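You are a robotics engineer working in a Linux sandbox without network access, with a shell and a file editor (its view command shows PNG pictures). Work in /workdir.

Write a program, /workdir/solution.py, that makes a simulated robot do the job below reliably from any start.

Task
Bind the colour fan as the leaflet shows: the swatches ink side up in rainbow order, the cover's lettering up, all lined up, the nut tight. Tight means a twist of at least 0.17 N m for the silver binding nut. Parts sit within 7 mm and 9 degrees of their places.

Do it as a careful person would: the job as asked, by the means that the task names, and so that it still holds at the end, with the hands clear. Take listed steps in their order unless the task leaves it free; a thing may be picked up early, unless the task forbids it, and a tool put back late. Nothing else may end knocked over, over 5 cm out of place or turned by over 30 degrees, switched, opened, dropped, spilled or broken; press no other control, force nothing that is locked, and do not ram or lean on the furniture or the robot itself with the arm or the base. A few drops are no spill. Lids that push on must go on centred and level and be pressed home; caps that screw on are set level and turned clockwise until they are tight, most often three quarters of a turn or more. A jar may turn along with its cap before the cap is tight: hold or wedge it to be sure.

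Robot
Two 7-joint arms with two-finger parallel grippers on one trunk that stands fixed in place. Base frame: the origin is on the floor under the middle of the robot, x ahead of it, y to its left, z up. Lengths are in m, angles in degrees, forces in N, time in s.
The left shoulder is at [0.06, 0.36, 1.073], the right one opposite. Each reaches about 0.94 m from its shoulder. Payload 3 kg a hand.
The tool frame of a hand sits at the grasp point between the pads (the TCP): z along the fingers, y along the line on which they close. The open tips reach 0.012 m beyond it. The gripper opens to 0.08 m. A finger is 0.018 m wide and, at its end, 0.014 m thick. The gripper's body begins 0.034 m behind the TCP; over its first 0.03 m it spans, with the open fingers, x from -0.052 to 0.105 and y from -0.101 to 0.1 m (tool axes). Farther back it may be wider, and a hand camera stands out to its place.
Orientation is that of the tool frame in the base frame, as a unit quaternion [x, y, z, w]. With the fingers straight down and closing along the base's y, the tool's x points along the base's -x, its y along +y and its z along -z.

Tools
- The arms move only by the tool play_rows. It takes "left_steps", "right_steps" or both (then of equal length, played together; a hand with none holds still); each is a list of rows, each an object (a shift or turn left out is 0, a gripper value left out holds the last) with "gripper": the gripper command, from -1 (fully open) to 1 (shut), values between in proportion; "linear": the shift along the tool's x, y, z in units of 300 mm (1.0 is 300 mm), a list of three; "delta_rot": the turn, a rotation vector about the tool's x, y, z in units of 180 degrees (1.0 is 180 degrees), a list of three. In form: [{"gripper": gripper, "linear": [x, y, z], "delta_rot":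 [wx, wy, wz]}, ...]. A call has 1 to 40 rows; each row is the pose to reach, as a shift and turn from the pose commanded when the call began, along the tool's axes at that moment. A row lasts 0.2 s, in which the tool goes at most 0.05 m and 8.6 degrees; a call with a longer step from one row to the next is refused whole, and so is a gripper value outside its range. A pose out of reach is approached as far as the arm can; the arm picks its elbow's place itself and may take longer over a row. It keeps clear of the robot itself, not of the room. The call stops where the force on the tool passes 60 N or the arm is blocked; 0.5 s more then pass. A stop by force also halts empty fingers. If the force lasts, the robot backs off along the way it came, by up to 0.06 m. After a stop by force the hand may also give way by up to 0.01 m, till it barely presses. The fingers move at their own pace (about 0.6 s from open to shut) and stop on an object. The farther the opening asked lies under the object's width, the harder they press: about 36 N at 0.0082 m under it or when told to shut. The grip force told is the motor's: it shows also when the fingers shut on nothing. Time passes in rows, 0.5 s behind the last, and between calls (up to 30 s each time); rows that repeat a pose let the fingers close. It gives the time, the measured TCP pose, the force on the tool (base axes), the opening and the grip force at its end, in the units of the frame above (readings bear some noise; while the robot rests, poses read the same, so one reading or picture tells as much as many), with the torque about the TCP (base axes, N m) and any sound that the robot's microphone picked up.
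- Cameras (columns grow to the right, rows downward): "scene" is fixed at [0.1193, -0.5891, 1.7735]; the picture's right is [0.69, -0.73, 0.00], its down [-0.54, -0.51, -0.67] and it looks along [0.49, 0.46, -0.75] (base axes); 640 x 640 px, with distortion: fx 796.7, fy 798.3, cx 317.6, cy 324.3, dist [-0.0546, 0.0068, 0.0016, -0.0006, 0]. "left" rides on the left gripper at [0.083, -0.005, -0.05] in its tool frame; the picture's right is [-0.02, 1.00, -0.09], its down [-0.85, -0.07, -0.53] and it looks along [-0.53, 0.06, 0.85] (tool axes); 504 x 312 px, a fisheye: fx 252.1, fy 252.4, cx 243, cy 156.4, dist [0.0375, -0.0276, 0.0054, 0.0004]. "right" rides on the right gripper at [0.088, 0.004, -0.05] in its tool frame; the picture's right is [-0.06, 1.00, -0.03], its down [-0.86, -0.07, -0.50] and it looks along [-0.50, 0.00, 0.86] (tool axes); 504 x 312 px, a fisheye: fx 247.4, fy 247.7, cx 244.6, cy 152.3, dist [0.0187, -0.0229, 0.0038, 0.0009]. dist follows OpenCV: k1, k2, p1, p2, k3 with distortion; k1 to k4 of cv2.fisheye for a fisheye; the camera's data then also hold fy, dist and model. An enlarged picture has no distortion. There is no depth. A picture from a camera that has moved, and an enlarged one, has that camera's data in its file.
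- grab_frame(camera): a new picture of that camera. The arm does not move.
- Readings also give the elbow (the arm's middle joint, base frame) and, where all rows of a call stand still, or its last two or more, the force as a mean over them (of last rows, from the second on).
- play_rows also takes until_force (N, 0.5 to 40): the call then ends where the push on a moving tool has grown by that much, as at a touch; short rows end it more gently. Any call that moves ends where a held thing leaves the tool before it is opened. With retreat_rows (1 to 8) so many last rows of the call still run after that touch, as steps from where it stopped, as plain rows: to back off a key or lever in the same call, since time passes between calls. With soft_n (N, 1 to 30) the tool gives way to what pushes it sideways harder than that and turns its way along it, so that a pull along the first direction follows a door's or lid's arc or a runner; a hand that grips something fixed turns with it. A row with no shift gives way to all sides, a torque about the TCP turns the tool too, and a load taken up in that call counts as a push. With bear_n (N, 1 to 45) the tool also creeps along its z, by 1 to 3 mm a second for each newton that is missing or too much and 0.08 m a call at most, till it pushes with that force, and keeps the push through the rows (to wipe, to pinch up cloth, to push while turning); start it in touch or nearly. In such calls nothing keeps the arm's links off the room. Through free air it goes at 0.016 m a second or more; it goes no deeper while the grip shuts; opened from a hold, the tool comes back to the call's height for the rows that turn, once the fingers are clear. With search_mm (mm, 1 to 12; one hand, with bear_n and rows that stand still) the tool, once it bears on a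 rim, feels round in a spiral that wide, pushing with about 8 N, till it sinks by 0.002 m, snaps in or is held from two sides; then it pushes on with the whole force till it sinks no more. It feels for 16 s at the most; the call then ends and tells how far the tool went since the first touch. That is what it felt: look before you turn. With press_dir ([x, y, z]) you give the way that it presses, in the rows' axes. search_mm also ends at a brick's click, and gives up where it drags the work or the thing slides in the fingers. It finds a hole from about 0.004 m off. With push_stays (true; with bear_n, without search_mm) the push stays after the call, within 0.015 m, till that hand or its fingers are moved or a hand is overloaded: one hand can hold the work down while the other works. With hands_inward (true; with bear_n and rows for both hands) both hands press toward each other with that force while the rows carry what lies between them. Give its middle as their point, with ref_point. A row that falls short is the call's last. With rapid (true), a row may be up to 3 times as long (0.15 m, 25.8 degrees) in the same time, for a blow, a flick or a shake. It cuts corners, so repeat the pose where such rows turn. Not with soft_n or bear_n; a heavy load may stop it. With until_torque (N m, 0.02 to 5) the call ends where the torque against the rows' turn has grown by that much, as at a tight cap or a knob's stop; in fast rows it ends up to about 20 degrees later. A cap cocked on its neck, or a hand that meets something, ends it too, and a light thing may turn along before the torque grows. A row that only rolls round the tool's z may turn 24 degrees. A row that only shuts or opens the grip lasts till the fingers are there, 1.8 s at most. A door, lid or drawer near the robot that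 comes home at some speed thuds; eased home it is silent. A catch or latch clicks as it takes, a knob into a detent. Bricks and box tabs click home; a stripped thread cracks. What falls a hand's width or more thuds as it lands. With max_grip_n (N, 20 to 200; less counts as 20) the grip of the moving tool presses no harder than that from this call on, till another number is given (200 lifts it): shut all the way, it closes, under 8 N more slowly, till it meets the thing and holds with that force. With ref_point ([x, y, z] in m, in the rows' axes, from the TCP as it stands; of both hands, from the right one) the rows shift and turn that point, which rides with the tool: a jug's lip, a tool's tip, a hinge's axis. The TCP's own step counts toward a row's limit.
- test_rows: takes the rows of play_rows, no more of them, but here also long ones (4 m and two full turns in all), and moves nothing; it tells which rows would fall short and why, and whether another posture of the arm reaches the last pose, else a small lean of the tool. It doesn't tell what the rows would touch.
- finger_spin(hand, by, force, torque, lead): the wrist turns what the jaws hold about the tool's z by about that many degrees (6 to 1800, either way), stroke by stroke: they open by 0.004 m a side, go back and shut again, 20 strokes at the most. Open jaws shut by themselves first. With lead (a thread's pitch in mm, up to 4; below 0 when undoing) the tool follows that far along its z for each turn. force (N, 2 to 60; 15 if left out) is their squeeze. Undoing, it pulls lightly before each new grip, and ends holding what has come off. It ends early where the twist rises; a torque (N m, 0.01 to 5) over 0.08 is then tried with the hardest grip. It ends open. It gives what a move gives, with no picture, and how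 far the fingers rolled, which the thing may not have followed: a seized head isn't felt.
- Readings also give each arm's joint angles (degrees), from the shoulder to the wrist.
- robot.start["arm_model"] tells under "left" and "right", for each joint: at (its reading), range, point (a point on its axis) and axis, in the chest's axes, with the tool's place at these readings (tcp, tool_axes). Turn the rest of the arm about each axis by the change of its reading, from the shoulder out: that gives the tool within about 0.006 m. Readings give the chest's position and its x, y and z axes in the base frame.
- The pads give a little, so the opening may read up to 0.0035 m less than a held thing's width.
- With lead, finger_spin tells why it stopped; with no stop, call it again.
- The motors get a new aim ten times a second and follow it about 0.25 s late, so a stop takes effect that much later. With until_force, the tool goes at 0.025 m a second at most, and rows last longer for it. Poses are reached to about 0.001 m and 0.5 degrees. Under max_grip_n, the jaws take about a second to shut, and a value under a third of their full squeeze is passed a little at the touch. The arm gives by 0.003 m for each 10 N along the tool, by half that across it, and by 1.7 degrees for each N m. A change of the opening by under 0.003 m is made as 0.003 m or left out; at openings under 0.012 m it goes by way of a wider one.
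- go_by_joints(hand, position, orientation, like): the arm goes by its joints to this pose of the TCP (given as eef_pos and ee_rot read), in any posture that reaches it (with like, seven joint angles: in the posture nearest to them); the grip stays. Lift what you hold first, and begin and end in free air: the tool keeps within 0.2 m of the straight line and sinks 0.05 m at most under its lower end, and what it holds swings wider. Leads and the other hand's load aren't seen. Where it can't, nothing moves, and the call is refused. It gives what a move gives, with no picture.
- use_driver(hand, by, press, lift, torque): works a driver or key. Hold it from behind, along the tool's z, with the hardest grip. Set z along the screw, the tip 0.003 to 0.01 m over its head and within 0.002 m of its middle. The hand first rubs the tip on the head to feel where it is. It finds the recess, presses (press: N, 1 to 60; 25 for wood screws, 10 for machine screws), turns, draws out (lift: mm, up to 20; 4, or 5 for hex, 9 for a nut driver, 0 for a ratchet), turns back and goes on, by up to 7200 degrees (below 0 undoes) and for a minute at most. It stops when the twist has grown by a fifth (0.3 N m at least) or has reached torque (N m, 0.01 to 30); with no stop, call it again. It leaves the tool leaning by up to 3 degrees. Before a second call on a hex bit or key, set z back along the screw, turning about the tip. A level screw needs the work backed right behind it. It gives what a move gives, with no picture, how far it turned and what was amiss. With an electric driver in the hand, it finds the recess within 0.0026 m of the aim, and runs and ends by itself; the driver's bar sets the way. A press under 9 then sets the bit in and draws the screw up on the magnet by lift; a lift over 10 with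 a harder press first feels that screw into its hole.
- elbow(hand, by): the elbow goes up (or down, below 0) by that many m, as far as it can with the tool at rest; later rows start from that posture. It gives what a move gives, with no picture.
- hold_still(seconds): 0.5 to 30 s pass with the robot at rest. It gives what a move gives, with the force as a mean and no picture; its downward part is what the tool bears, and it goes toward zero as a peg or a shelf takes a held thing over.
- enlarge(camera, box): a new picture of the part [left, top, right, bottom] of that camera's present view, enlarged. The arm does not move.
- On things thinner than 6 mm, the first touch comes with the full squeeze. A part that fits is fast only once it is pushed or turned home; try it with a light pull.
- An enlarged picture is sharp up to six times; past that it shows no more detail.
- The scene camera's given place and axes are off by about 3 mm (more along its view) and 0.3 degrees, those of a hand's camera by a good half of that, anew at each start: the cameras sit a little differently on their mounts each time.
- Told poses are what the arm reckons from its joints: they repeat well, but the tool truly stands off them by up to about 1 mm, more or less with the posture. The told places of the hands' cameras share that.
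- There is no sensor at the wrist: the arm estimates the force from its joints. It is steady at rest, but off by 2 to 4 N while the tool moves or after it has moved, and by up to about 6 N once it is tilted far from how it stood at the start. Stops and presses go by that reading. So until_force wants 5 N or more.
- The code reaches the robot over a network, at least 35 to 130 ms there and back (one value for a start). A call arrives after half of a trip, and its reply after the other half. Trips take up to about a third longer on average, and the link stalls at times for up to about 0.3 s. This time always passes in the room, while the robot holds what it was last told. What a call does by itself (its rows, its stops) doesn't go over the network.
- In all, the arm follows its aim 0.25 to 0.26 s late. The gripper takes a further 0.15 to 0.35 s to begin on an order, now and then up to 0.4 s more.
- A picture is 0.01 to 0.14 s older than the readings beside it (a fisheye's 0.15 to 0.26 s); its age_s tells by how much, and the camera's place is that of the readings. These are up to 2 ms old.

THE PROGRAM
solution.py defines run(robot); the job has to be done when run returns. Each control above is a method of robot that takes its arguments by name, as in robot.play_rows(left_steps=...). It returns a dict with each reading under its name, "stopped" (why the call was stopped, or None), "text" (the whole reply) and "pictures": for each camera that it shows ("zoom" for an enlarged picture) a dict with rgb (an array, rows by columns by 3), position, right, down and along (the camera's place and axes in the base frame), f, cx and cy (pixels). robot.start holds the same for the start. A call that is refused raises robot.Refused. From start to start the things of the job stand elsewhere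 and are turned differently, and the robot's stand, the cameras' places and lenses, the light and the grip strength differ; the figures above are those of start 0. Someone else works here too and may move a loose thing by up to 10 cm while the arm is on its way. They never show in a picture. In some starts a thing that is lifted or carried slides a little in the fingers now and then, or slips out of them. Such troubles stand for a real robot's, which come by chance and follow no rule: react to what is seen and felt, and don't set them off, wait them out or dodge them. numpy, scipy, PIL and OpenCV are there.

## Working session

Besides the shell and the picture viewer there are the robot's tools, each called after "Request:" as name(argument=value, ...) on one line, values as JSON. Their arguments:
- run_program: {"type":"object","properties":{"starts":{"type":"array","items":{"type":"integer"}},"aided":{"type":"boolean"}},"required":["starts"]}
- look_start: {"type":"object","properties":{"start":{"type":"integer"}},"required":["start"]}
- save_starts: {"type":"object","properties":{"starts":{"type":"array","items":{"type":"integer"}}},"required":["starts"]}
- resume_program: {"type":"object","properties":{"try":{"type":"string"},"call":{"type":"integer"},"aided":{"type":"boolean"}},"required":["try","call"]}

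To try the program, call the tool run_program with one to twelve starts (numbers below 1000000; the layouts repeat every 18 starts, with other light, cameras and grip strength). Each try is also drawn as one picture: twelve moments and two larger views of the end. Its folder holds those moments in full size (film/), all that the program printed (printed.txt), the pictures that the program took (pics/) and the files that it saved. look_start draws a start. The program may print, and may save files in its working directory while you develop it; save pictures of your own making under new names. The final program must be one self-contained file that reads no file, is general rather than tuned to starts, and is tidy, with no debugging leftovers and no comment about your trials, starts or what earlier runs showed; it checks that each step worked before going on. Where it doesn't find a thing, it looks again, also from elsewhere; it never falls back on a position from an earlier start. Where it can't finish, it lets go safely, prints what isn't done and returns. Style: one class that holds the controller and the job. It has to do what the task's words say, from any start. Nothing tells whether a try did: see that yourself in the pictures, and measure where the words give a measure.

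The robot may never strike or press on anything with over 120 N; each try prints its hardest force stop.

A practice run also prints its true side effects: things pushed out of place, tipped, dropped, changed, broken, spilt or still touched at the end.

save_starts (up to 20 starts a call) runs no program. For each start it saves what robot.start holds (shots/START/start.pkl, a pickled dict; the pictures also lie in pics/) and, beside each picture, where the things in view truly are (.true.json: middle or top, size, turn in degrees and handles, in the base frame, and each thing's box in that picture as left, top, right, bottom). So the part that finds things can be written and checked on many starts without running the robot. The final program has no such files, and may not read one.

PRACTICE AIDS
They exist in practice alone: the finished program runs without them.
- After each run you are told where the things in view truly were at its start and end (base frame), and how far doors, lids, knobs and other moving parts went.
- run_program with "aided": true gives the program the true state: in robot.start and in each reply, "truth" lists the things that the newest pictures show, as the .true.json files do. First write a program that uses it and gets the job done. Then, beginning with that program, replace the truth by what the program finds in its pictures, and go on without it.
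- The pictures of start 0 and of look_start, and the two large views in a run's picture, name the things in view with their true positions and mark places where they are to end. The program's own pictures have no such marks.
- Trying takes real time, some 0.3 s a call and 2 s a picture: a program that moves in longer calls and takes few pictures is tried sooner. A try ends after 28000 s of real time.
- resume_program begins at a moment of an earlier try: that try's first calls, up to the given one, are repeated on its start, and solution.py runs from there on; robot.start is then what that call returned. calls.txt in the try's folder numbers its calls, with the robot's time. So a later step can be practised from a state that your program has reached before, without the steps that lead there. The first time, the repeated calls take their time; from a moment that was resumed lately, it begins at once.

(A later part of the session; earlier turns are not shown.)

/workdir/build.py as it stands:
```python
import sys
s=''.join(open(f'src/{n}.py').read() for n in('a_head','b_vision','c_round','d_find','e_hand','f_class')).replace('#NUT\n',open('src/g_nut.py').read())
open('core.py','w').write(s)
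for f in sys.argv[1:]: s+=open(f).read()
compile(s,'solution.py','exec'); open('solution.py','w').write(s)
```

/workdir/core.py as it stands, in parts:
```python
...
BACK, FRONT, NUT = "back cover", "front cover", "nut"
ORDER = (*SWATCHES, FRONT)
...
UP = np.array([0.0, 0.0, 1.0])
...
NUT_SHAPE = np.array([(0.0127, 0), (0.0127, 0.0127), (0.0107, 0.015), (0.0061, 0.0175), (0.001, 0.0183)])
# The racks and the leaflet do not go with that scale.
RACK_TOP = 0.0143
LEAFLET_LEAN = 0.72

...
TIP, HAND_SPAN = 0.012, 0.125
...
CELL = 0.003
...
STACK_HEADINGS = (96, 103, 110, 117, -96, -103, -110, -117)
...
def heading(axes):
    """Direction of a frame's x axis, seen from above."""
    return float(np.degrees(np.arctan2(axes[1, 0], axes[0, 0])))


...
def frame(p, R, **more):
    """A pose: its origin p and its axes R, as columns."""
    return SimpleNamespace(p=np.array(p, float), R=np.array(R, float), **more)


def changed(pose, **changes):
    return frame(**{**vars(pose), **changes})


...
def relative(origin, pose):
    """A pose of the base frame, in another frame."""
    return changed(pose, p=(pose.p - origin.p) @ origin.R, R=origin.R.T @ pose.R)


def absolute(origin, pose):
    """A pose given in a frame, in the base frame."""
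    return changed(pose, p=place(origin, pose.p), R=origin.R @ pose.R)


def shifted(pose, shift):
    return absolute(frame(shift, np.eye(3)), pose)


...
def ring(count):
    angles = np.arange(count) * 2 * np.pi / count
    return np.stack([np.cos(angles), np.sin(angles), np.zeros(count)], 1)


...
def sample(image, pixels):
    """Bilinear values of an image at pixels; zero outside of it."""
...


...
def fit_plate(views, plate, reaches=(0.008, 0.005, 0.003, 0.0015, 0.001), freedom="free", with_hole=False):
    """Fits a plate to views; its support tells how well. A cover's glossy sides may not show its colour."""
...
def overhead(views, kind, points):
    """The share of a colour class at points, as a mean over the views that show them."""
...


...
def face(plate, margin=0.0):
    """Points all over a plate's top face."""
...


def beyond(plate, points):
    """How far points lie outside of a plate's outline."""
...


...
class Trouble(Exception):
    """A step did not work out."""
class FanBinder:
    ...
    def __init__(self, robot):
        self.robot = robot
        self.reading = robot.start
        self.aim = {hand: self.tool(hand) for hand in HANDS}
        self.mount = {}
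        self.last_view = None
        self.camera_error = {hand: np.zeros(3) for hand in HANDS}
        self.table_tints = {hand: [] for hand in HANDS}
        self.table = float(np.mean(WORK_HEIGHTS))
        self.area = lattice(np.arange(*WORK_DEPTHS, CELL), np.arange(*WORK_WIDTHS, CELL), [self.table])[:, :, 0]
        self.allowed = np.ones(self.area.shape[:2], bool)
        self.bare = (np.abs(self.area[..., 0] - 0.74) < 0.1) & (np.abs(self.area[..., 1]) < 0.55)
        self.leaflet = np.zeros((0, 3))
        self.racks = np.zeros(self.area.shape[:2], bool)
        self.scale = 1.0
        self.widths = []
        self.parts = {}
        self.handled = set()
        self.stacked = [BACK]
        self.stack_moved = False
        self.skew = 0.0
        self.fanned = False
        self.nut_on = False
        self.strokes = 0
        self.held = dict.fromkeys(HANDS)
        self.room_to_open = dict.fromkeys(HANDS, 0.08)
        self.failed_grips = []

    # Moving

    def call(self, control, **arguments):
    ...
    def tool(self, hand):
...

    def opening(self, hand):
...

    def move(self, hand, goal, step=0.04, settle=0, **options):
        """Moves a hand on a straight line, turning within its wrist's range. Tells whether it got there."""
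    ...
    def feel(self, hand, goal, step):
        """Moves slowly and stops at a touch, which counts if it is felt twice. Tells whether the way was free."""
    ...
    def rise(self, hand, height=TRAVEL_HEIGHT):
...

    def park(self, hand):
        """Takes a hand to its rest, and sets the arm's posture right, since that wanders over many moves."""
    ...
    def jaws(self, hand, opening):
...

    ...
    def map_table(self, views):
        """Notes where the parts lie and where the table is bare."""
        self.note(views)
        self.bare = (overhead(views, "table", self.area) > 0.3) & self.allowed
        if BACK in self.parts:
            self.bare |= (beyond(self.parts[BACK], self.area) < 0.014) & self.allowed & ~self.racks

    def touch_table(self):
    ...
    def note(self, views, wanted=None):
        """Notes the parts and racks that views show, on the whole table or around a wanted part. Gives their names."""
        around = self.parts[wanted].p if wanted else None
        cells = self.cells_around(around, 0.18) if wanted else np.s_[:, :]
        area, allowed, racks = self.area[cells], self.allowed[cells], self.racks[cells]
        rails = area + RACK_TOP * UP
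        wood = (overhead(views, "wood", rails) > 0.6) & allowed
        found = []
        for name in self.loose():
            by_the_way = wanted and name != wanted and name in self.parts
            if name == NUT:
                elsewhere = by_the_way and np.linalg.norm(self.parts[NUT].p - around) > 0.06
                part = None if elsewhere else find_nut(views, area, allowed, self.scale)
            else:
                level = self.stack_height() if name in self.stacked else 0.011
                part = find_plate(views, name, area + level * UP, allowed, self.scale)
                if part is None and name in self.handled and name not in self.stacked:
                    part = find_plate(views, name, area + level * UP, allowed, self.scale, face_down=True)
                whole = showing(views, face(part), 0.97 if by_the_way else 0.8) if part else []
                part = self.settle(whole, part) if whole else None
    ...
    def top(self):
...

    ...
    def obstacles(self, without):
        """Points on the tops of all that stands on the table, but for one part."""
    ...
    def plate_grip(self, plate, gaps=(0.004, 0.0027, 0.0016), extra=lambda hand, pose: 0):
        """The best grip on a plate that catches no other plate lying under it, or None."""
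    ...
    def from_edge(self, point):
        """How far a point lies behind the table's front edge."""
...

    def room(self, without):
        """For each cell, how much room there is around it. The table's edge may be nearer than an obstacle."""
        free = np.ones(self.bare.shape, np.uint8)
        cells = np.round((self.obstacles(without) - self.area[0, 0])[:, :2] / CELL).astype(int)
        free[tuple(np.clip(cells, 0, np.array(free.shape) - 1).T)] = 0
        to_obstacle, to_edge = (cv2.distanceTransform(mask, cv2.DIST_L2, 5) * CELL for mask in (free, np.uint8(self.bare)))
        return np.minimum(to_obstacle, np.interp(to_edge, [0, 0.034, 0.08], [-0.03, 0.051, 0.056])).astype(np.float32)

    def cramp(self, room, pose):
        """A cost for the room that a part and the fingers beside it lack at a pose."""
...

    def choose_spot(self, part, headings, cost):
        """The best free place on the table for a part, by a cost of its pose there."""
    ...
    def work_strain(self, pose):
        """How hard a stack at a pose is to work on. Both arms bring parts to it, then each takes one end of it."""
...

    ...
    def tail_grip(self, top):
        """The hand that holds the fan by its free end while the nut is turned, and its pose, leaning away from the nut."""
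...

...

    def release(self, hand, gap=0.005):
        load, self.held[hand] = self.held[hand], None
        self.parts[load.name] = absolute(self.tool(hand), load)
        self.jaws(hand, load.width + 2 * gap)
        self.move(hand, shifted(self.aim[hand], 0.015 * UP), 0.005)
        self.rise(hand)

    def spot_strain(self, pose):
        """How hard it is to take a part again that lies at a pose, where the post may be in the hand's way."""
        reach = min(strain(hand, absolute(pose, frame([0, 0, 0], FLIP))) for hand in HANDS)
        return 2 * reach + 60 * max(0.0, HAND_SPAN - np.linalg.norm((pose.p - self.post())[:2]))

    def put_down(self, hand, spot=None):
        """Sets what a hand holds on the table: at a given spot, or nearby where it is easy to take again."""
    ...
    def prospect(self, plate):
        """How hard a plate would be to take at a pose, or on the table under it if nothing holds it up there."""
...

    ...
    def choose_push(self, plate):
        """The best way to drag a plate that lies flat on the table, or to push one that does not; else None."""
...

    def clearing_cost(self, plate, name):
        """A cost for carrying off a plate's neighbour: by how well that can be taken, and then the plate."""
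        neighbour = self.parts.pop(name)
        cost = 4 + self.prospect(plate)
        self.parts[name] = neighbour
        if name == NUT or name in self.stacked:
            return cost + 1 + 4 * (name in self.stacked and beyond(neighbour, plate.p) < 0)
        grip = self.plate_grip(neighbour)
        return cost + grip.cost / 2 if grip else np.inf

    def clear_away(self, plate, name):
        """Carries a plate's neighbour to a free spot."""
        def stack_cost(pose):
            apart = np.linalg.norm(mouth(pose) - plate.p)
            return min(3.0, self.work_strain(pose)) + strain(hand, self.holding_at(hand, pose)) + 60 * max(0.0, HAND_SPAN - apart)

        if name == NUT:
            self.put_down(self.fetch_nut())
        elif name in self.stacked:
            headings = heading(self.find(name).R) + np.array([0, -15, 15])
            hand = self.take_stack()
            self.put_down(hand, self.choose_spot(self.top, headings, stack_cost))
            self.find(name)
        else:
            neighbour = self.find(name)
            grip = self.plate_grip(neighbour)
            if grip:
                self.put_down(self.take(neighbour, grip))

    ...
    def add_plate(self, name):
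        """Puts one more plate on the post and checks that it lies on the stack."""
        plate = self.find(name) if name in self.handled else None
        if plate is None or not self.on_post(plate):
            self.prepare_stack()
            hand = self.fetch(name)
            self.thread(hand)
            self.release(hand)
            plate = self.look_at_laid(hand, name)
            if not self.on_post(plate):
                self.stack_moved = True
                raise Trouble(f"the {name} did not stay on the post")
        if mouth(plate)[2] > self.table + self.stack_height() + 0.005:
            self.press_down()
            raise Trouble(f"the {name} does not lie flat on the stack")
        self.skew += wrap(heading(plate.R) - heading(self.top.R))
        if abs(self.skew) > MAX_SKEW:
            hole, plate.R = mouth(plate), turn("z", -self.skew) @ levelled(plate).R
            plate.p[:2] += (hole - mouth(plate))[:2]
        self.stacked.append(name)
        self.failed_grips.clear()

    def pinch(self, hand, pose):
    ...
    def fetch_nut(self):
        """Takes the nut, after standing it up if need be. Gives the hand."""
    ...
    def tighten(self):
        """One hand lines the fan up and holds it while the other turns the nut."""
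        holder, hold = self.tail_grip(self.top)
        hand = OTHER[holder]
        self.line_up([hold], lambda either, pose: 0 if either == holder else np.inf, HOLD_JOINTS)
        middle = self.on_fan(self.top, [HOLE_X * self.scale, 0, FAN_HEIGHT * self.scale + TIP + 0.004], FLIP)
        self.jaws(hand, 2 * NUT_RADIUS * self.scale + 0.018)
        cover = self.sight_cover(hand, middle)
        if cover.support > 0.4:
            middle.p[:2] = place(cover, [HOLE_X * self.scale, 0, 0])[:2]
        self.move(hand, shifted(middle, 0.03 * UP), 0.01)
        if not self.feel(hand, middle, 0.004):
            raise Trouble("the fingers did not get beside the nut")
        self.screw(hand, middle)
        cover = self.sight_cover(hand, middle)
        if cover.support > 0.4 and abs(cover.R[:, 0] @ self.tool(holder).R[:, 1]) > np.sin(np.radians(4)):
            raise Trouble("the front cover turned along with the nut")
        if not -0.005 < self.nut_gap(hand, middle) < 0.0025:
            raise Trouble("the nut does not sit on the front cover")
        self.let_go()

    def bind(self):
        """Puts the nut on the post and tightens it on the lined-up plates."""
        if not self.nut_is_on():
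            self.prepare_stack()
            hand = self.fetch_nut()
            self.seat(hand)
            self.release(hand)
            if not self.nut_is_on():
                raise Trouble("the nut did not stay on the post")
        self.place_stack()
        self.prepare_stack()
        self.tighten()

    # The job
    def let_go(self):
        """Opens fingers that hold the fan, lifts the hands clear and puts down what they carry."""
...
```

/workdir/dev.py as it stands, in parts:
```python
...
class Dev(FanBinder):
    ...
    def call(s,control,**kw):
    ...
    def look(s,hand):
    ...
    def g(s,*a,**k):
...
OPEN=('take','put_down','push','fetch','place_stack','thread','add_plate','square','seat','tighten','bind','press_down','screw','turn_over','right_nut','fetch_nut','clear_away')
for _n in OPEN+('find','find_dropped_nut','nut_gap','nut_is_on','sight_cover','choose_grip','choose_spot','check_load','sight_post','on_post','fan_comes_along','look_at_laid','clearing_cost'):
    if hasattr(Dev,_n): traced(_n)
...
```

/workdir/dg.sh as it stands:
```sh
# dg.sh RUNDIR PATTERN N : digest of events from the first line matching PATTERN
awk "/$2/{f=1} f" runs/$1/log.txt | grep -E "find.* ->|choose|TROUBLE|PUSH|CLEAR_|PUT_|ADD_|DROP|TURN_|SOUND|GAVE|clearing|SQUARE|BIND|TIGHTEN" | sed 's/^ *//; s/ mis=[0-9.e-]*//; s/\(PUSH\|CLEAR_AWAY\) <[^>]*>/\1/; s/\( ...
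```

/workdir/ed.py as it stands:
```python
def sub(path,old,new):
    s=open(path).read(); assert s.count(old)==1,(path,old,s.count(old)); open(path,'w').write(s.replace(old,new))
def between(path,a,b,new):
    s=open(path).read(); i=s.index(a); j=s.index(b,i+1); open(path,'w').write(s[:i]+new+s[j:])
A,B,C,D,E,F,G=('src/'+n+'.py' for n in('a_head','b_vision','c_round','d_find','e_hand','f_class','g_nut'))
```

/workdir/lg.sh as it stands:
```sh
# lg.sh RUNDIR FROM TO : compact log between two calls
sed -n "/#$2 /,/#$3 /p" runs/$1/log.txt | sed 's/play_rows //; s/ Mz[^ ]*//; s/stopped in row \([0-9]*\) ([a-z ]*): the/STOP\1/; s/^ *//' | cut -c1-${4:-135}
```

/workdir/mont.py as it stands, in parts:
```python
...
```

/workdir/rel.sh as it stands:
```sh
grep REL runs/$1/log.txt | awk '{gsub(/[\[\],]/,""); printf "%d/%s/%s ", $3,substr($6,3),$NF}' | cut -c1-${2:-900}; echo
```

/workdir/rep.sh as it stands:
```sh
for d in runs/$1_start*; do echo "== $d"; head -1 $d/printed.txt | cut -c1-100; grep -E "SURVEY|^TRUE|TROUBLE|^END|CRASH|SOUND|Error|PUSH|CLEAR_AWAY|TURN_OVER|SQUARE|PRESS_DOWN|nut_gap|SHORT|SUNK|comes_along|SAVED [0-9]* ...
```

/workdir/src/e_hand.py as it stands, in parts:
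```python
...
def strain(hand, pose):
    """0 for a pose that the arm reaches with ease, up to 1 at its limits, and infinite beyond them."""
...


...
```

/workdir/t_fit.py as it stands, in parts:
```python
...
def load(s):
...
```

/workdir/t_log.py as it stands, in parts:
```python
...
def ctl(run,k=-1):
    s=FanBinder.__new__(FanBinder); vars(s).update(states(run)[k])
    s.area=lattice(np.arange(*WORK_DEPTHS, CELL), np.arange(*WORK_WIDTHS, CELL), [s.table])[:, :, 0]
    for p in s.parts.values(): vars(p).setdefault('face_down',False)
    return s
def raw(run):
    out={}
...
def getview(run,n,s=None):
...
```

```bash
cd /workdir && python3 - <<'E'
from ed import *
sub(F,'''        """Notes where the parts lie and where the table is bare."""
        self.note(views)
        self.bare = (overhead(views, "table", self.area) > 0.3) & self.allowed
        if BACK in self.parts:
            self.bare |= (beyond(self.parts[BACK], self.area) < 0.014) & self.allowed & ~self.racks
''','''        """Notes where the parts lie and where the table is bare. The table's front face has the colour of its top."""
        self.note(views)
        self.bare = overhead(views, "table", self.area) > 0.3
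        if BACK in self.parts:
            self.bare |= (beyond(self.parts[BACK], self.area) < 0.014) & ~self.racks
        underside = overhead(views, "table", self.area - TABLE_THICKNESS * UP) > 0.3
        self.bare &= np.maximum.accumulate(underside, axis=0) & self.allowed
''')
sub(A,'''# The racks and the leaflet do not go with that scale.
RACK_TOP = 0.0143
''','''# The table, the racks and the leaflet do not go with that scale.
TABLE_THICKNESS = 0.03
RACK_TOP = 0.0143
''')
sub(F,'[0, 0.034, 0.08]','[0, 0.03, 0.08]')
between(F,'    def clearing_cost(','    def clear_away(','''    def clearing_cost(self, plate, name):
        """A cost for carrying off a plate's neighbour: by how well that can be taken, and then the plate taken or pushed."""
        neighbour = self.parts.pop(name)
        push = self.choose_push(plate)
        cost = 4 + min(self.prospect(plate), push.cost if push else np.inf) + 5 * self.cleared.count(name)
        self.parts[name] = neighbour
        if name == NUT or name in self.stacked:
            return cost + 1 + 4 * (name in self.stacked and beyond(neighbour, plate.p) < 0)
        grip = self.plate_grip(neighbour)
        return cost + grip.cost / 2 if grip else np.inf

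''')
sub(F,'''        if name == NUT:
            self.put_down(self.fetch_nut())''','''        self.cleared.append(name)
        if name == NUT:
            self.put_down(self.fetch_nut())''')
sub(F,'''        self.failed_grips = []

''','''        self.failed_grips = []
        self.cleared = []

''')
sub(F,'''        self.failed_grips.clear()
''','''        self.failed_grips, self.cleared = [], []
''')
sub('t_log.py',"    return s\ndef raw","    vars(s).setdefault('cleared',[])\n    return s\ndef raw")
E
python3 build.py; cat > t_spot.py <<'E'
from t_log import *
import t_log,functools,glob
t_log.raw=functools.lru_cache(2)(raw)
done={}
for d in sorted(glob.glob('runs/0[34]*_start*'),reverse=True):
    run=d[5:]; L=int(run.split('start')[1])%18
    if L in done: continue
    try: s=ctl(run,0); vs=[getview(run,n,s) for n in range(1,7)]
    except Exception: continue
    if len(s.stacked)>1 or s.handled: continue
    s.map_table(vs); top=s.top; wc=lambda p:3*s.work_strain(p)**2
    sp=s.choose_spot(top,STACK_HEADINGS,wc); room=s.room(BACK)
    to_edge=cv2.distanceTransform(np.uint8(np.maximum.accumulate(s.bare,axis=0)),cv2.DIST_L2,5)*CELL
    m=sample(to_edge,(face(sp)-s.area[0,0])[:,1::-1]/CELL).min()
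    done[L]=f"{L} {np.round(sp.p[:2],3)} h{heading(sp.R):.0f} strain {s.work_strain(sp):.2f} cramp {s.cramp(room,sp):.1f} edge {m*1e3:.0f} gap {beyond(sp,s.obstacles(BACK)).min()*1e3:.0f}"
for L in sorted(done): print(done[L])
E
python3 t_spot.py
```

```text
0 [ 0.595 -0.135] h110 strain 0.00 cramp 0.0 edge 20 gap 54
1 [ 0.586 -0.117] h103 strain 0.00 cramp 0.0 edge 43 gap 36
2 [0.658 0.036] h-110 strain 0.00 cramp 0.0 edge 60 gap 29
3 [0.658 0.   ] h110 strain 0.00 cramp 0.0 edge 36 gap 27
4 [0.604 0.126] h-110 strain 0.00 cramp 0.0 edge 36 gap 62
5 [ 0.604 -0.081] h103 strain 0.00 cramp 0.0 edge 60 gap 48
6 [ 0.64  -0.081] h110 strain 0.01 cramp 0.0 edge 23 gap 52
7 [0.586 0.   ] h110 strain 0.00 cramp 0.0 edge 33 gap 15
8 [0.631 0.09 ] h-110 strain 0.00 cramp 0.0 edge 26 gap 31
9 [0.64  0.081] h-110 strain 0.00 cramp 0.0 edge 25 gap 53
10 [0.685 0.009] h-110 strain 0.00 cramp 0.0 edge 85 gap 55
11 [0.64  0.072] h-110 strain 0.00 cramp 0.3 edge 14 gap 18
12 [ 0.604 -0.126] h110 strain 0.00 cramp 0.0 edge 38 gap 61
13 [0.685 0.009] h-110 strain 0.01 cramp 0.0 edge 59 gap 78
14 [0.667 0.036] h-110 strain 0.00 cramp 0.0 edge 20 gap 26
15 [0.676 0.054] h103 strain 0.51 cramp 4.5 edge 2 gap 6
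16 [ 0.685 -0.009] h110 strain 0.00 cramp 0.0 edge 72 gap 46
17 [0.694 0.   ] h103 strain 0.17 cramp 0.4 edge 6 gap 79
```

```bash
cd /workdir && python3 - <<'E'
from ed import *
sub(G,'''            raise Trouble("the nut does not sit on the front cover")
        self.let_go()
''','''            raise Trouble("the nut does not sit on the front cover")
        self.park(hand)
        if self.from_edge(self.top.p) < 0.036:
            self.slide_inward(holder)
        self.let_go()

    def slide_inward(self, hand):
        """Slides the fan that a hand grips away from the table's edge, where there is room."""
        def cost(way):
            cramp = sum(self.cramp(room, shifted(self.top, part * way)) for part in (0.25, 0.5, 0.75, 1))
            return cramp - 400 * min(0.05, self.from_edge(self.top.p + way)) + strain(hand, shifted(self.aim[hand], way))

        room = self.room(self.top.name)
        ways = np.concatenate([length * ring(24) for length in (0, 0.02, 0.05, 0.08)])
        self.move(hand, shifted(self.aim[hand], min(ways, key=cost)), 0.004, until_force=15)
''')
E
python3 build.py; cat > /tmp/a.py <<'E'
import sys,time; sys.path.insert(0,'/workdir')
from t_log import *
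for run in ('047_start141','047_start143'):
    s=ctl(run,0); vs=[getview(run,n,s) for n in range(1,7)]; s.map_table(vs)
    sp=s.choose_spot(s.top,STACK_HEADINGS,lambda p:3*s.work_strain(p)**2)
    s.stacked=[BACK,*ORDER]; s.nut_on=True; s.parts[FRONT]=changed(sp,name=FRONT)
    h,pose=s.tail_grip(s.top); s.aim[h]=pose
    s.move=lambda h,g,*a,**k:print(h,s.from_edge(s.top.p),g.p-pose.p,s.from_edge(s.top.p+g.p-pose.p),[round(beyond(shifted(sp,f*(g.p-pose.p)),s.obstacles(FRONT)).min(),3) for f in (0,.25,.5,.75,1)])
    s.slide_inward(h)
E
python3 /tmp/a.py; python3 build.py dev.py
```

```text
right 0.026999999999999913 [0.   0.08 0.  ] 0.04499999999999993 [np.float64(0.006), np.float64(0.003), np.float64(0.001), np.float64(0.001), np.float64(0.018)]
right 0.04200000000000004 [ 0.05656854 -0.05656854  0.        ] 0.10756854249492376 [np.float64(0.088), np.float64(0.077), np.float64(0.067), np.float64(0.056), np.float64(0.045)]
```

Request:
run_program(starts=[141,142,139,50], aided=true)

```text
start 141: the program ran to its end; ended at 956 s after 654 calls; force stops 0; side effects: none; picture: runs/048_start141/film.png
truly, at the start (base frame, m): fan back cover middle [0.682, 0.282, 0.765], turned -84.0 degrees; purple swatch middle [0.791, -0.034, 0.756], turned -3.0 degrees; blue swatch middle [0.82, 0.395, 0.756], turned 7.0 degrees; teal swatch middle [0.84, 0.198, 0.75], turned 18.0 degrees; green swatch middle [0.788, -0.104, 0.756], turned -3.0 degrees; yellow swatch middle [0.823, 0.314, 0.756], turned 6.0 degrees; orange swatch middle [0.784, -0.173, 0.756], turned -3.0 degrees; red swatch middle [0.837, 0.257, 0.753], turned 6.0 degrees; fan front cover middle [0.794, 0.035, 0.756], turned -3.0 degrees; silver binding nut middle [0.874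, 0.102, 0.751], turned -68.0 degrees; drying rack middle [0.769, -0.076, 0.748], turned -84.0 degrees; drying rack middle [0.845, 0.337, 0.748], turned -55.0 degrees
truly, at the end (base frame, m): fan back cover middle [0.668, 0.135, 0.765], turned -78.0 degrees; purple swatch middle [0.668, 0.135, 0.752], turned -78.0 degrees; blue swatch middle [0.668, 0.134, 0.755], turned -78.0 degrees; teal swatch middle [0.668, 0.134, 0.759], turned -78.0 degrees; green swatch middle [0.668, 0.134, 0.762], turned -78.0 degrees; yellow swatch middle [0.668, 0.134, 0.765], turned -78.0 degrees; orange swatch middle [0.667, 0.135, 0.768], turned -79.0 degrees; red swatch middle [0.667, 0.135, 0.771], turned -79.0 degrees; fan front cover middle [0.666, 0.135, 0.775], turned -79.0 degrees; silver binding nut middle [0.658, 0.181, 0.787], turned -80.0 degrees

start 142: the program ran to its end; ended at 706 s after 521 calls; force stops 0; side effects: none; picture: runs/048_start142/film.png
truly, at the start (base frame, m): fan back cover middle [0.77, -0.087, 0.767], turned 62.0 degrees; purple swatch middle [0.766, 0.201, 0.759], turned 13.0 degrees; blue swatch middle [0.761, 0.271, 0.754], turned 11.0 degrees; teal swatch middle [0.805, 0.063, 0.757], turned 11.0 degrees; green swatch middle [0.78, 0.113, 0.759], turned 12.0 degrees; yellow swatch middle [0.713, -0.315, 0.759], turned 32.0 degrees; orange swatch middle [0.782, -0.437, 0.759], turned 25.0 degrees; red swatch middle [0.767, -0.361, 0.759], turned 14.0 degrees; fan front cover middle [0.691, -0.242, 0.746], turned 26.0 degrees; silver binding nut middle [0.615, -0.064, 0.754], turned -150.0 degrees; drying rack middle [0.788, 0.144, 0.751], turned -43.0 degrees; drying rack middle [0.773, -0.386, 0.751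], turned -61.0 degrees
truly, at the end (base frame, m): fan back cover middle [0.687, -0.005, 0.767], turned -73.0 degrees; purple swatch middle [0.687, -0.005, 0.755], turned -74.0 degrees; blue swatch middle [0.687, -0.005, 0.758], turned -74.0 degrees; teal swatch middle [0.687, -0.005, 0.761], turned -73.0 degrees; green swatch middle [0.687, -0.006, 0.764], turned -73.0 degrees; yellow swatch middle [0.687, -0.005, 0.767], turned -73.0 degrees; orange swatch middle [0.686, -0.005, 0.77], turned -73.0 degrees; red swatch middle [0.686, -0.005, 0.773], turned -74.0 degrees; fan front cover middle [0.685, -0.005, 0.777], turned -74.0 degrees; silver binding nut middle [0.674, 0.038, 0.788], turned 12.0 degrees; drying rack middle [0.773, -0.386, 0.751], turned -61.0 degrees

start 139: the program ran to its end; ended at 777 s after 518 calls; force stops 0; side effects: none; picture: runs/048_start139/film.png
truly, at the start (base frame, m): fan back cover middle [0.755, 0.019, 0.757], turned 41.0 degrees; purple swatch middle [0.778, 0.286, 0.751], turned -15.0 degrees; blue swatch middle [0.803, 0.439, 0.751], turned 173.0 degrees; teal swatch middle [0.773, -0.186, 0.751], turned 145.0 degrees; green swatch middle [0.806, -0.118, 0.751], turned 135.0 degrees; yellow swatch middle [0.736, -0.246, 0.751], turned 142.0 degrees; orange swatch middle [0.701, -0.322, 0.751], turned 171.0 degrees; red swatch middle [0.768, 0.208, 0.751], turned -172.0 degrees; fan front cover middle [0.789, 0.358, 0.752], turned 146.0 degrees; silver binding nut middle [0.672, 0.211, 0.744], turned -13.0 degrees; drying rack middle [0.757, -0.22, 0.743], turned -118.0 degrees; drying rack middle [0.791, 0.322, 0.743], turned -99.0 degrees
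truly, at the end (base frame, m): fan back cover middle [0.721, 0.032, 0.757], turned 102.0 degrees; purple swatch middle [0.721, 0.032, 0.746], turned 102.0 degrees; blue swatch middle [0.721, 0.032, 0.748], turned 102.0 degrees; teal swatch middle [0.721, 0.032, 0.751], turned 102.0 degrees; green swatch middle [0.721, 0.032, 0.754], turned 102.0 degrees; yellow swatch middle [0.721, 0.032, 0.757], turned 102.0 degrees; orange swatch middle [0.721, 0.032, 0.759], turned 102.0 degrees; red swatch middle [0.722, 0.032, 0.762], turned 100.0 degrees; fan front cover middle [0.722, 0.032, 0.765], turned 100.0 degrees; silver binding nut middle [0.73, -0.008, 0.776], turned 85.0 degrees

start 50: the program ran to its end; ended at 849 s after 596 calls; force stops 0; side effects: none; picture: runs/048_start50/film.png
truly, at the start (base frame, m): fan back cover middle [0.729, 0.197, 0.754], turned -160.0 degrees; purple swatch middle [0.81, -0.093, 0.746], turned 5.0 degrees; blue swatch middle [0.73, 0.537, 0.732], turned 13.0 degrees; teal swatch middle [0.771, 0.318, 0.746], turned 18.0 degrees; green swatch middle [0.816, -0.164, 0.742], turned 4.0 degrees; yellow swatch middle [0.746, 0.467, 0.741], turned 13.0 degrees; orange swatch middle [0.821, -0.236, 0.732], turned 5.0 degrees; red swatch middle [0.761, 0.397, 0.746], turned 13.0 degrees; fan front cover middle [0.804, -0.022, 0.747], turned 5.0 degrees; silver binding nut middle [0.617, 0.393, 0.74], turned 94.0 degrees; drying rack middle [0.811, 0.443, 0.738], turned -106.0 degrees; drying rack middle [0.83, -0.089, 0.738], turned -41.0 degrees
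truly, at the end (base frame, m): fan back cover middle [0.668, 0.033, 0.754], turned 69.0 degrees; purple swatch middle [0.669, 0.032, 0.741], turned 69.0 degrees; blue swatch middle [0.669, 0.032, 0.744], turned 69.0 degrees; teal swatch middle [0.669, 0.032, 0.747], turned 69.0 degrees; green swatch middle [0.669, 0.033, 0.75], turned 69.0 degrees; yellow swatch middle [0.669, 0.033, 0.753], turned 69.0 degrees; orange swatch middle [0.669, 0.032, 0.757], turned 69.0 degrees; red swatch middle [0.669, 0.032, 0.76], turned 69.0 degrees; fan front cover middle [0.669, 0.032, 0.763], turned 69.0 degrees; silver binding nut middle [0.652, -0.009, 0.774], turned -96.0 degrees
```

```bash
cd /workdir; bash rep.sh 048 18; for d in runs/048_* runs/046_start13[2-8]; do echo "$d $(grep REL $d/log.txt | tail -14 | awk '{printf "%s/%s ", $3,$NF}')"; done
```

```text
== runs/048_start139
SURVEY 0.7363 0.9300  []|TRUE 0.736 0.9333|TROUBLE take the fingers did not get beside the green # 148 v 35|TROUBLE take the fingers did not get beside the green # 158 v 37|SAVED 286 red 0.944|SUNK [2.4]|nut_gap -> 6.875e-05 v100 |END 776.9 1874 21 front cover| putdowns 2 sights 9
== runs/048_start141
SURVEY 0.7418 1.0639  []|TRUE 0.741 1.0666|TROUBLE thread the blue slipped out of the fingers # 104 v 23|TROUBLE put_down the yellow slipped out of the fingers # 261 v 63|SAVED 365 red 1.074|SUNK [5.1]|nut_gap -> -0.0004 v121 |END 956.1 2011 40 front cover| putdowns 6 sights 10
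== runs/048_start142
SURVEY 0.7447 1.0268  []|TRUE 0.744 1.0333|TROUBLE check_load the teal does not lie in the hand as it should # 115 v 28|SAVED 290 red 1.041|SUNK [2.5]|nut_gap -> 9.625e-05 v94 |END 705.9 1864 23 front cover| putdowns 2 sights 9
== runs/048_start50
SURVEY 0.7308 1.0285  []|TRUE 0.73 1.0333|TROUBLE take the blue slipped out of the fingers # 91 v 20|TROUBLE take the green is not where it was # 169 v 42|SAVED 321 red 1.029|SUNK [2.4]|nut_gap -> 0.0008 v107 |END 849.0 2293 23 front cover| putdowns 2 sights 9
runs/048_start139 162.0/-0.07 4.0/0.15 4.0/0.12 359.0/0.32 354.0/0.17 348.0/0.38 342.0/0.53 343.0/0.1 
runs/048_start141 0.0/0.21 0.0/-0.04 0.0/0.25 359.0/0.25 359.0/-0.05 0.0/0.26 0.0/0.2 0.0/0.21 359.0/0.16 359.0/0.1 359.0/0.29 359.0/0.29 358.0/0.19 358.0/0.11 
runs/048_start142 142.0/0.31 136.0/0.28 136.0/0.14 131.0/0.21 125.0/0.23 120.0/0.26 114.0/0.31 109.0/0.43 104.0/0.33 98.0/0.21 92.0/0.44 87.0/0.27 85.0/0.89 85.0/0.04 
runs/048_start50 218.0/0.39 212.0/0.34 206.0/0.53 201.0/0.56 195.0/0.43 195.0/0.21 195.0/0.52 195.0/0.6 195.0/0.52 194.0/0.47 195.0/0.31 194.0/0.3 195.0/0.75 195.0/0.18 
runs/046_start132 107.0/0.13 101.0/0.14 96.0/0.16 90.0/0.2 84.0/0.11 79.0/0.2 74.0/0.33 67.0/0.34 62.0/0.3 56.0/0.24 51.0/0.34 51.0/-0.1 51.0/0.63 51.0/0.02 
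runs/046_start133 10.0/0.03 280.0/0.02 281.0/-0.02 278.0/0.19 273.0/0.17 267.0/0.36 262.0/0.34 256.0/0.25 251.0/0.29 245.0/0.36 240.0/0.29 235.0/0.56 234.0/0.05 
runs/046_start134 330.0/0.49 325.0/0.43 320.0/0.52 314.0/0.53 309.0/0.49 309.0/0.34 309.0/0.31 309.0/0.1 309.0/0.12 308.0/-0.04 309.0/0.19 309.0/0.43 308.0/0.54 308.0/0.09 
runs/046_start135 118.0/0.03 197.0/-0.17 198.0/0.03 196.0/0.34 191.0/0.53 185.0/0.5 180.0/0.41 175.0/0.72 175.0/0.21 
runs/046_start136 108.0/0.15 108.0/-0.02 108.0/0.02 108.0/0.19 108.0/0.33 108.0/0.03 108.0/-0.03 108.0/0.06 108.0/0.24 107.0/0.38 107.0/-0.08 106.0/0.39 106.0/0.29 106.0/0.03 
runs/046_start137 104.0/0.04 219.0/-0.15 214.0/0.11 208.0/0.26 203.0/0.08 203.0/0.35 203.0/0.44 203.0/-0.01 
runs/046_start138 42.0/0.0 62.0/-0.2 62.0/0.35 58.0/0.52 57.0/0.09 
```

```bash
cd /workdir && for r in 048_start141 046_start136 046_start137; do echo "== $r"; awk '/SCREW/{f=1} f' runs/$r/log.txt | grep -E "^ *#" | sed -n 2,13p | sed 's/.*Mz\([^ ]*\).*/\1/' | awk '{s+=$1} END{print "idle",s/NR}'; bash rel.sh $r | tail -12 | cut -c1-900; done; bash lg.sh 048_start139 143 148 130; python3 mont.py 3 400 runs/048_start139/v035.jpg runs/048_start142/v028.jpg runs/047_start146/$(grep -m1 "blue is not where" runs/047_start146/log.txt | awk '{printf "v%03d.jpg",$NF}'); bash dg.sh 047_start146 "DROP blue" 9
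```

```text
== 048_start141
idle -0.02
110/784/0.07 43/777/-0.34 43/777/-0.14 43/777/0.1 41/777/0.23 36/777/0.34 30/777/0.37 25/777/0.32 20/777/0.36 14/777/0.24 9/777/0.35 2/777/0.46 0/777/0.35 0/777/0.25 0/777/0.21 0/777/-0.04 0/777/0.25 359/777/0.25 359/777/-0.05 0/777/0.26 0/777/0.2 0/777/0.21 359/777/0.16 359/777/0.1 359/777/0.29 359/777/0.29 358/777/0.19 358/777/0.11 

== 046_start136
idle -0.0691667
132/787/-0.26 133/779/-0.07 132/779/0.03 131/779/0.23 125/779/0.13 120/779/0.16 115/779/0.39 111/779/0.24 111/779/0.31 112/779/0.06 112/779/0.02 112/779/0.07 110/779/0.25 109/779/0.28 109/779/0.07 109/779/0.35 108/779/0.17 108/779/0.15 108/779/-0.02 108/779/0.02 108/779/0.19 108/779/0.33 108/779/0.03 108/779/-0.03 108/779/0.06 108/779/0.24 107/779/0.38 107/779/-0.08 106/779/0.39 106/779/0.29 106/779/0.03 

== 046_start137
idle -0.14
104/792/0.04 219/783/-0.15 214/783/0.11 208/783/0.26 203/783/0.08 203/783/0.35 203/783/0.44 203/783/-0.01 

#143 right [802.7 -116.0 792.0] y134.6 t0.2 F[-0.6, -0.2, -0.4] w0.0458 g0.0 J34 @222.6 
#145 right [802.8 -114.9 774.5] y134.6 t0.5 F[1.2, -0.3, 0.3] w0.0458 g0.0 J33 @223.9 
#146 right [802.6 -114.7 762.1] y134.6 t0.4 F[-0.5, 0.4, -0.1] w0.0458 g0.0 J32 @226.4 STOP9 force on the tool changed by as much 
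#147 right [802.5 -115.7 762.1] y134.6 t0.4 F[-0.2, 0.4, 0.0] w0.0458 g0.1 J32 @227.6 STOP3 force on the tool changed by as much a
#148 right [802.3 -115.3 762.1] y134.6 t0.4 F[0.6, -0.3, -0.6] w0.0458 g0.1 J32 @228.8 STOP3 force on the tool changed by as much 
DROP blue 0.99
ADD_PLATE blue
find -> <blue[690 15 764] h-105 t15 sup=0.864> v25 true [0.696, 0.016, 0.755] -114 28
find -> <blue[690 15 763] h-105 t15 sup=0.879> v26 true [0.696, 0.016, 0.755] -114 28
choose_grip -> <[-23 0 4] h0 t0 cos=3.01 ope=0.0454 left> v26 
TROUBLE take the blue is not where it was # 119 v 27
ADD_PLATE blue
find -> <blue[690 15 763] h-105 t15 sup=0.879> v28 true [0.696, 0.016, 0.755] -114 28
find -> <blue[690 15 763] h-105 t15 sup=0.871> v29 true [0.696, 0.016, 0.755] -114 28
```

View /workdir/view/m.png

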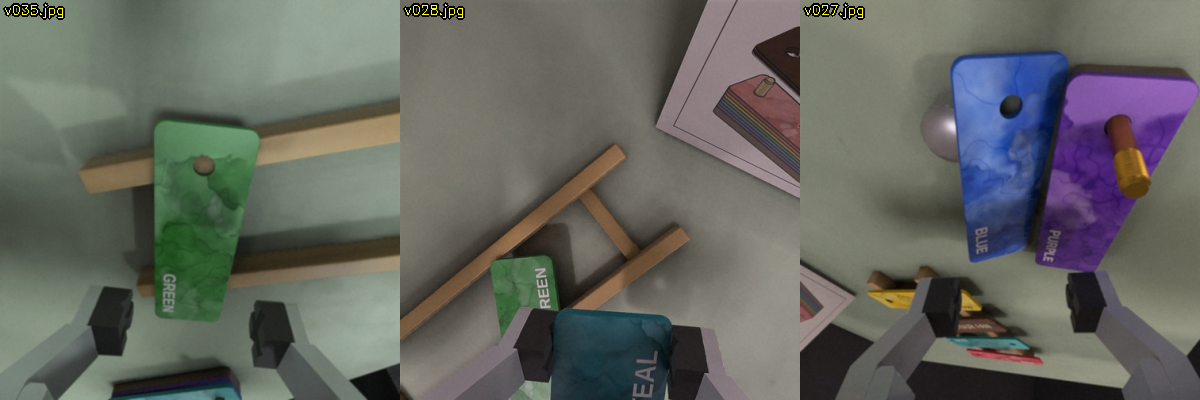

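```bash
cd /workdir && cat > x_cling.py <<'E'

def run(robot):
    d=Dev(robot); Dev.t0=1e6; h='left'
    def st(tag):
        d.T={}; d.call('grab_frame',camera=h); t=d.T.get('teal'); print(tag,round(d.reading['clock'],1),d.opening(h),t and (np.round(relative(d.tool(h),frame(t['centre'],np.eye(3))).p*1e3),t['tilt']))
    st('begin')
    d.move(h,shifted(d.aim[h],[0.0,-0.1,-0.04]),0.02); st('moved')
    for k in range(2):
        d.jaws(h,0.028); st('shut'); d.jaws(h,0.05+0.03*k); st('open')
    d.call('play_rows',left_steps=[{'linear':[0,y/0.3,0]} for y in (0.03,-0.03,0.03,-0.03,0,0)],rapid=True); st('shaken')
    d.call('play_rows',left_steps=[{'delta_rot':[0,0,y/180]} for y in (12,-12,12,-12,0,0)],rapid=True); st('twisted')
E
python3 build.py dev.py x_cling.py
```

```text
(no output)
```

Request:
resume_program(try="047_start142", call=201, aided=true)

```text
start 142: the program crashed; ended at 277 s after 2 calls; force stops 0; side effects: sf teal is still touched; picture: runs/049_start142/film.png
truly, at the start (base frame, m): fan back cover middle [0.77, -0.087, 0.767], turned 62.0 degrees; purple swatch middle [0.766, 0.201, 0.759], turned 13.0 degrees; blue swatch middle [0.761, 0.271, 0.754], turned 11.0 degrees; teal swatch middle [0.805, 0.063, 0.757], turned 11.0 degrees; green swatch middle [0.78, 0.113, 0.759], turned 12.0 degrees; yellow swatch middle [0.713, -0.315, 0.759], turned 32.0 degrees; orange swatch middle [0.782, -0.437, 0.759], turned 25.0 degrees; red swatch middle [0.767, -0.361, 0.759], turned 14.0 degrees; fan front cover middle [0.691, -0.242, 0.746], turned 26.0 degrees; silver binding nut middle [0.615, -0.064, 0.754], turned -150.0 degrees; drying rack middle [0.788, 0.144, 0.751], turned -43.0 degrees; drying rack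 middle [0.773, -0.386, 0.751], turned -61.0 degrees
truly, at the end (base frame, m): fan back cover middle [0.685, -0.008, 0.767], turned -70.0 degrees; purple swatch middle [0.684, -0.008, 0.755], turned -70.0 degrees; blue swatch middle [0.684, -0.009, 0.758], turned -70.0 degrees; teal swatch middle [0.729, -0.065, 0.797], turned -66.0 degrees; green swatch middle [0.786, 0.149, 0.759], turned -14.0 degrees; yellow swatch middle [0.713, -0.315, 0.759], turned 32.0 degrees; orange swatch middle [0.782, -0.437, 0.759], turned 25.0 degrees; red swatch middle [0.767, -0.361, 0.759], turned 14.0 degrees; fan front cover middle [0.691, -0.242, 0.746], turned 26.0 degrees; silver binding nut middle [0.615, -0.064, 0.754], turned -150.0 degrees; drying rack middle [0.797, 0.155, 0.751], turned -35.0 degrees; colour fan leaflet middle [1.015, -0.15, 0.885], turned -99.0 degrees; drying rack middle [0.773, -0.386, 0.751], turned -61.0 degrees
begin 275.3 0.0481 (array([17.,  4.,  7.]), 4)
Traceback (most recent call last):
  File "solution.py", line 1881, in run
    d.move(h,shifted(d.aim[h],[0.0,-0.1,-0.04]),0.02); st('moved')
    ~~~~~~^^^^^^^^^^^^^^^^^^^^^^^^^^^^^^^^^^^^^^^^^^^
  File "solution.py", line 770, in move
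    raise Trouble(f"the {hand} arm was held up")
<run_path>.Trouble: the left arm was held up
```

```bash
cd /workdir && sed -i '/0.0,-0.1,-0.04/d' x_cling.py && python3 build.py dev.py x_cling.py
```

```text
(no output)
```

Request:
resume_program(try="047_start142", call=201, aided=true)

```text
start 142: the program ran to its end; ended at 284 s after 13 calls; force stops 0; side effects: sf teal was dropped, not set down; picture: runs/050_start142/film.png
truly, at the start (base frame, m): fan back cover middle [0.77, -0.087, 0.767], turned 62.0 degrees; purple swatch middle [0.766, 0.201, 0.759], turned 13.0 degrees; blue swatch middle [0.761, 0.271, 0.754], turned 11.0 degrees; teal swatch middle [0.805, 0.063, 0.757], turned 11.0 degrees; green swatch middle [0.78, 0.113, 0.759], turned 12.0 degrees; yellow swatch middle [0.713, -0.315, 0.759], turned 32.0 degrees; orange swatch middle [0.782, -0.437, 0.759], turned 25.0 degrees; red swatch middle [0.767, -0.361, 0.759], turned 14.0 degrees; fan front cover middle [0.691, -0.242, 0.746], turned 26.0 degrees; silver binding nut middle [0.615, -0.064, 0.754], turned -150.0 degrees; drying rack middle [0.788, 0.144, 0.751], turned -43.0 degrees; drying rack middle [0.773, -0.386, 0.751], turned -61.0 degrees
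truly, at the end (base frame, m): fan back cover middle [0.685, -0.008, 0.767], turned -70.0 degrees; purple swatch middle [0.684, -0.008, 0.755], turned -70.0 degrees; blue swatch middle [0.684, -0.009, 0.758], turned -70.0 degrees; teal swatch middle [0.725, 0.01, 0.746], turned -66.0 degrees; green swatch middle [0.786, 0.149, 0.759], turned -14.0 degrees; yellow swatch middle [0.713, -0.315, 0.759], turned 32.0 degrees; orange swatch middle [0.782, -0.437, 0.759], turned 25.0 degrees; red swatch middle [0.767, -0.361, 0.759], turned 14.0 degrees; fan front cover middle [0.691, -0.242, 0.746], turned 26.0 degrees; silver binding nut middle [0.615, -0.064, 0.754], turned -150.0 degrees; drying rack middle [0.797, 0.155, 0.751], turned -35.0 degrees; colour fan leaflet middle [1.015, -0.15, 0.885], turned -99.0 degrees; drying rack middle [0.773, -0.386, 0.751], turned -61.0 degrees
begin 275.3 0.0481 (array([17.,  4.,  7.]), 4)
shut 276.5 0.04 (array([18.,  1.,  7.]), 4)
open 277.5 0.05 (array([18., -1., 89.]), 0)
shut 278.8 0.0281 (array([18., -1., 89.]), 0)
open 280.4 0.0799 (array([18., -1., 89.]), 0)
shaken 282.3 0.0799 (array([17., -1., 89.]), 0)
twisted 284.1 0.0799 (array([17., -1., 89.]), 0)
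```

```bash
cd /workdir && python3 - <<'E'
from ed import *
between(F,'    def release(','    def spot_strain(','''    def clings(self, hand, load):
        """Looks whether a plate that was let go hangs on a finger."""
        view = self.look(hand)
        plate = fit_plate([view], absolute(view.tool, load))
        return plate.support > 0.8 and relative(view.tool, plate).p[2] < TIP

    def release(self, hand):
        """Opens the fingers and lifts them off a part. A plate that clings to them is set down once more."""
        pose, load, self.held[hand] = self.aim[hand], self.held[hand], None
        self.parts[load.name] = absolute(self.tool(hand), load)
        for tries_left in (2, 1, 0):
            self.jaws(hand, load.width + 0.01)
            self.move(hand, shifted(pose, 0.015 * UP), 0.005)
            if not tries_left or load.name in (NUT, *self.stacked) or not self.clings(hand, load):
                break
            self.feel(hand, pose, 0.003)
            self.jaws(hand, load.width - 0.012)
        self.rise(hand)

''')
sub('dev.py',"'look_at_laid','clearing_cost'):","'look_at_laid','clearing_cost','clings'):")
E
sed -i 's/|PUSH|/|PUSH|clings -> True|/' rep.sh
grep -h "TROUBLE" runs/0[234]*/log.txt | sed 's/TROUBLE [a-z_]* //; s/ # .*//; s/purple\|blue\|teal\|green\|yellow\|orange\| red/ X/' | sort | uniq -c | sort -rn | head -40; grep -c "back cover slipped" runs/*/log.txt | grep -v ":0"; ls -d runs/0[234]* | wc -l
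```

```text
     37 the  X slipped out of the fingers
     28 the fingers cannot get at the  X
     24 the  X is not where it was
     21 the  X was not found
     16 there is no room beside the stack
     14 the  X does not lie in the hand as it should
     12 the back cover is not where it was
     10 the left arm was held up
      8 the front cover was not found
      8 the front cover is not where it was
      8 no good hold on the  X was found
      7 the stack is not where it was
      7 the right arm was held up
      7 the plates could not be lined up
      7 the back cover does not stay where both arms reach it
      6 the X is not where it was
      5 the front cover slipped out of the fingers
      5 the back cover slipped out of the fingers
      5 no good hold on the nut was found
      4 the nut does not sit on the front cover
      4 the fingers missed the  X
      4 the fingers did not get beside the  X
      4 the X slipped out of the fingers
      2 the right hand was held up
      2 the nut slipped out of the fingers
      2 the nut is not where it was
      2 a part lies out of reach
      1 the left hand was held up
      1 the front cover turned along with the nut
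      1 the fingers did not get beside the nut
      1 the fingers did not get beside the front cover
      1 the fingers did not get beside the X
      1 the fingers cannot get at the front cover
      1 the X has slid in the fingers
      1 the  X has slid in the fingers
      1 the  X does not lie flat on the stack
runs/033_start4/log.txt:1
runs/033_start50/log.txt:2
runs/037_start62/log.txt:1
runs/039_start50/log.txt:1
86
```

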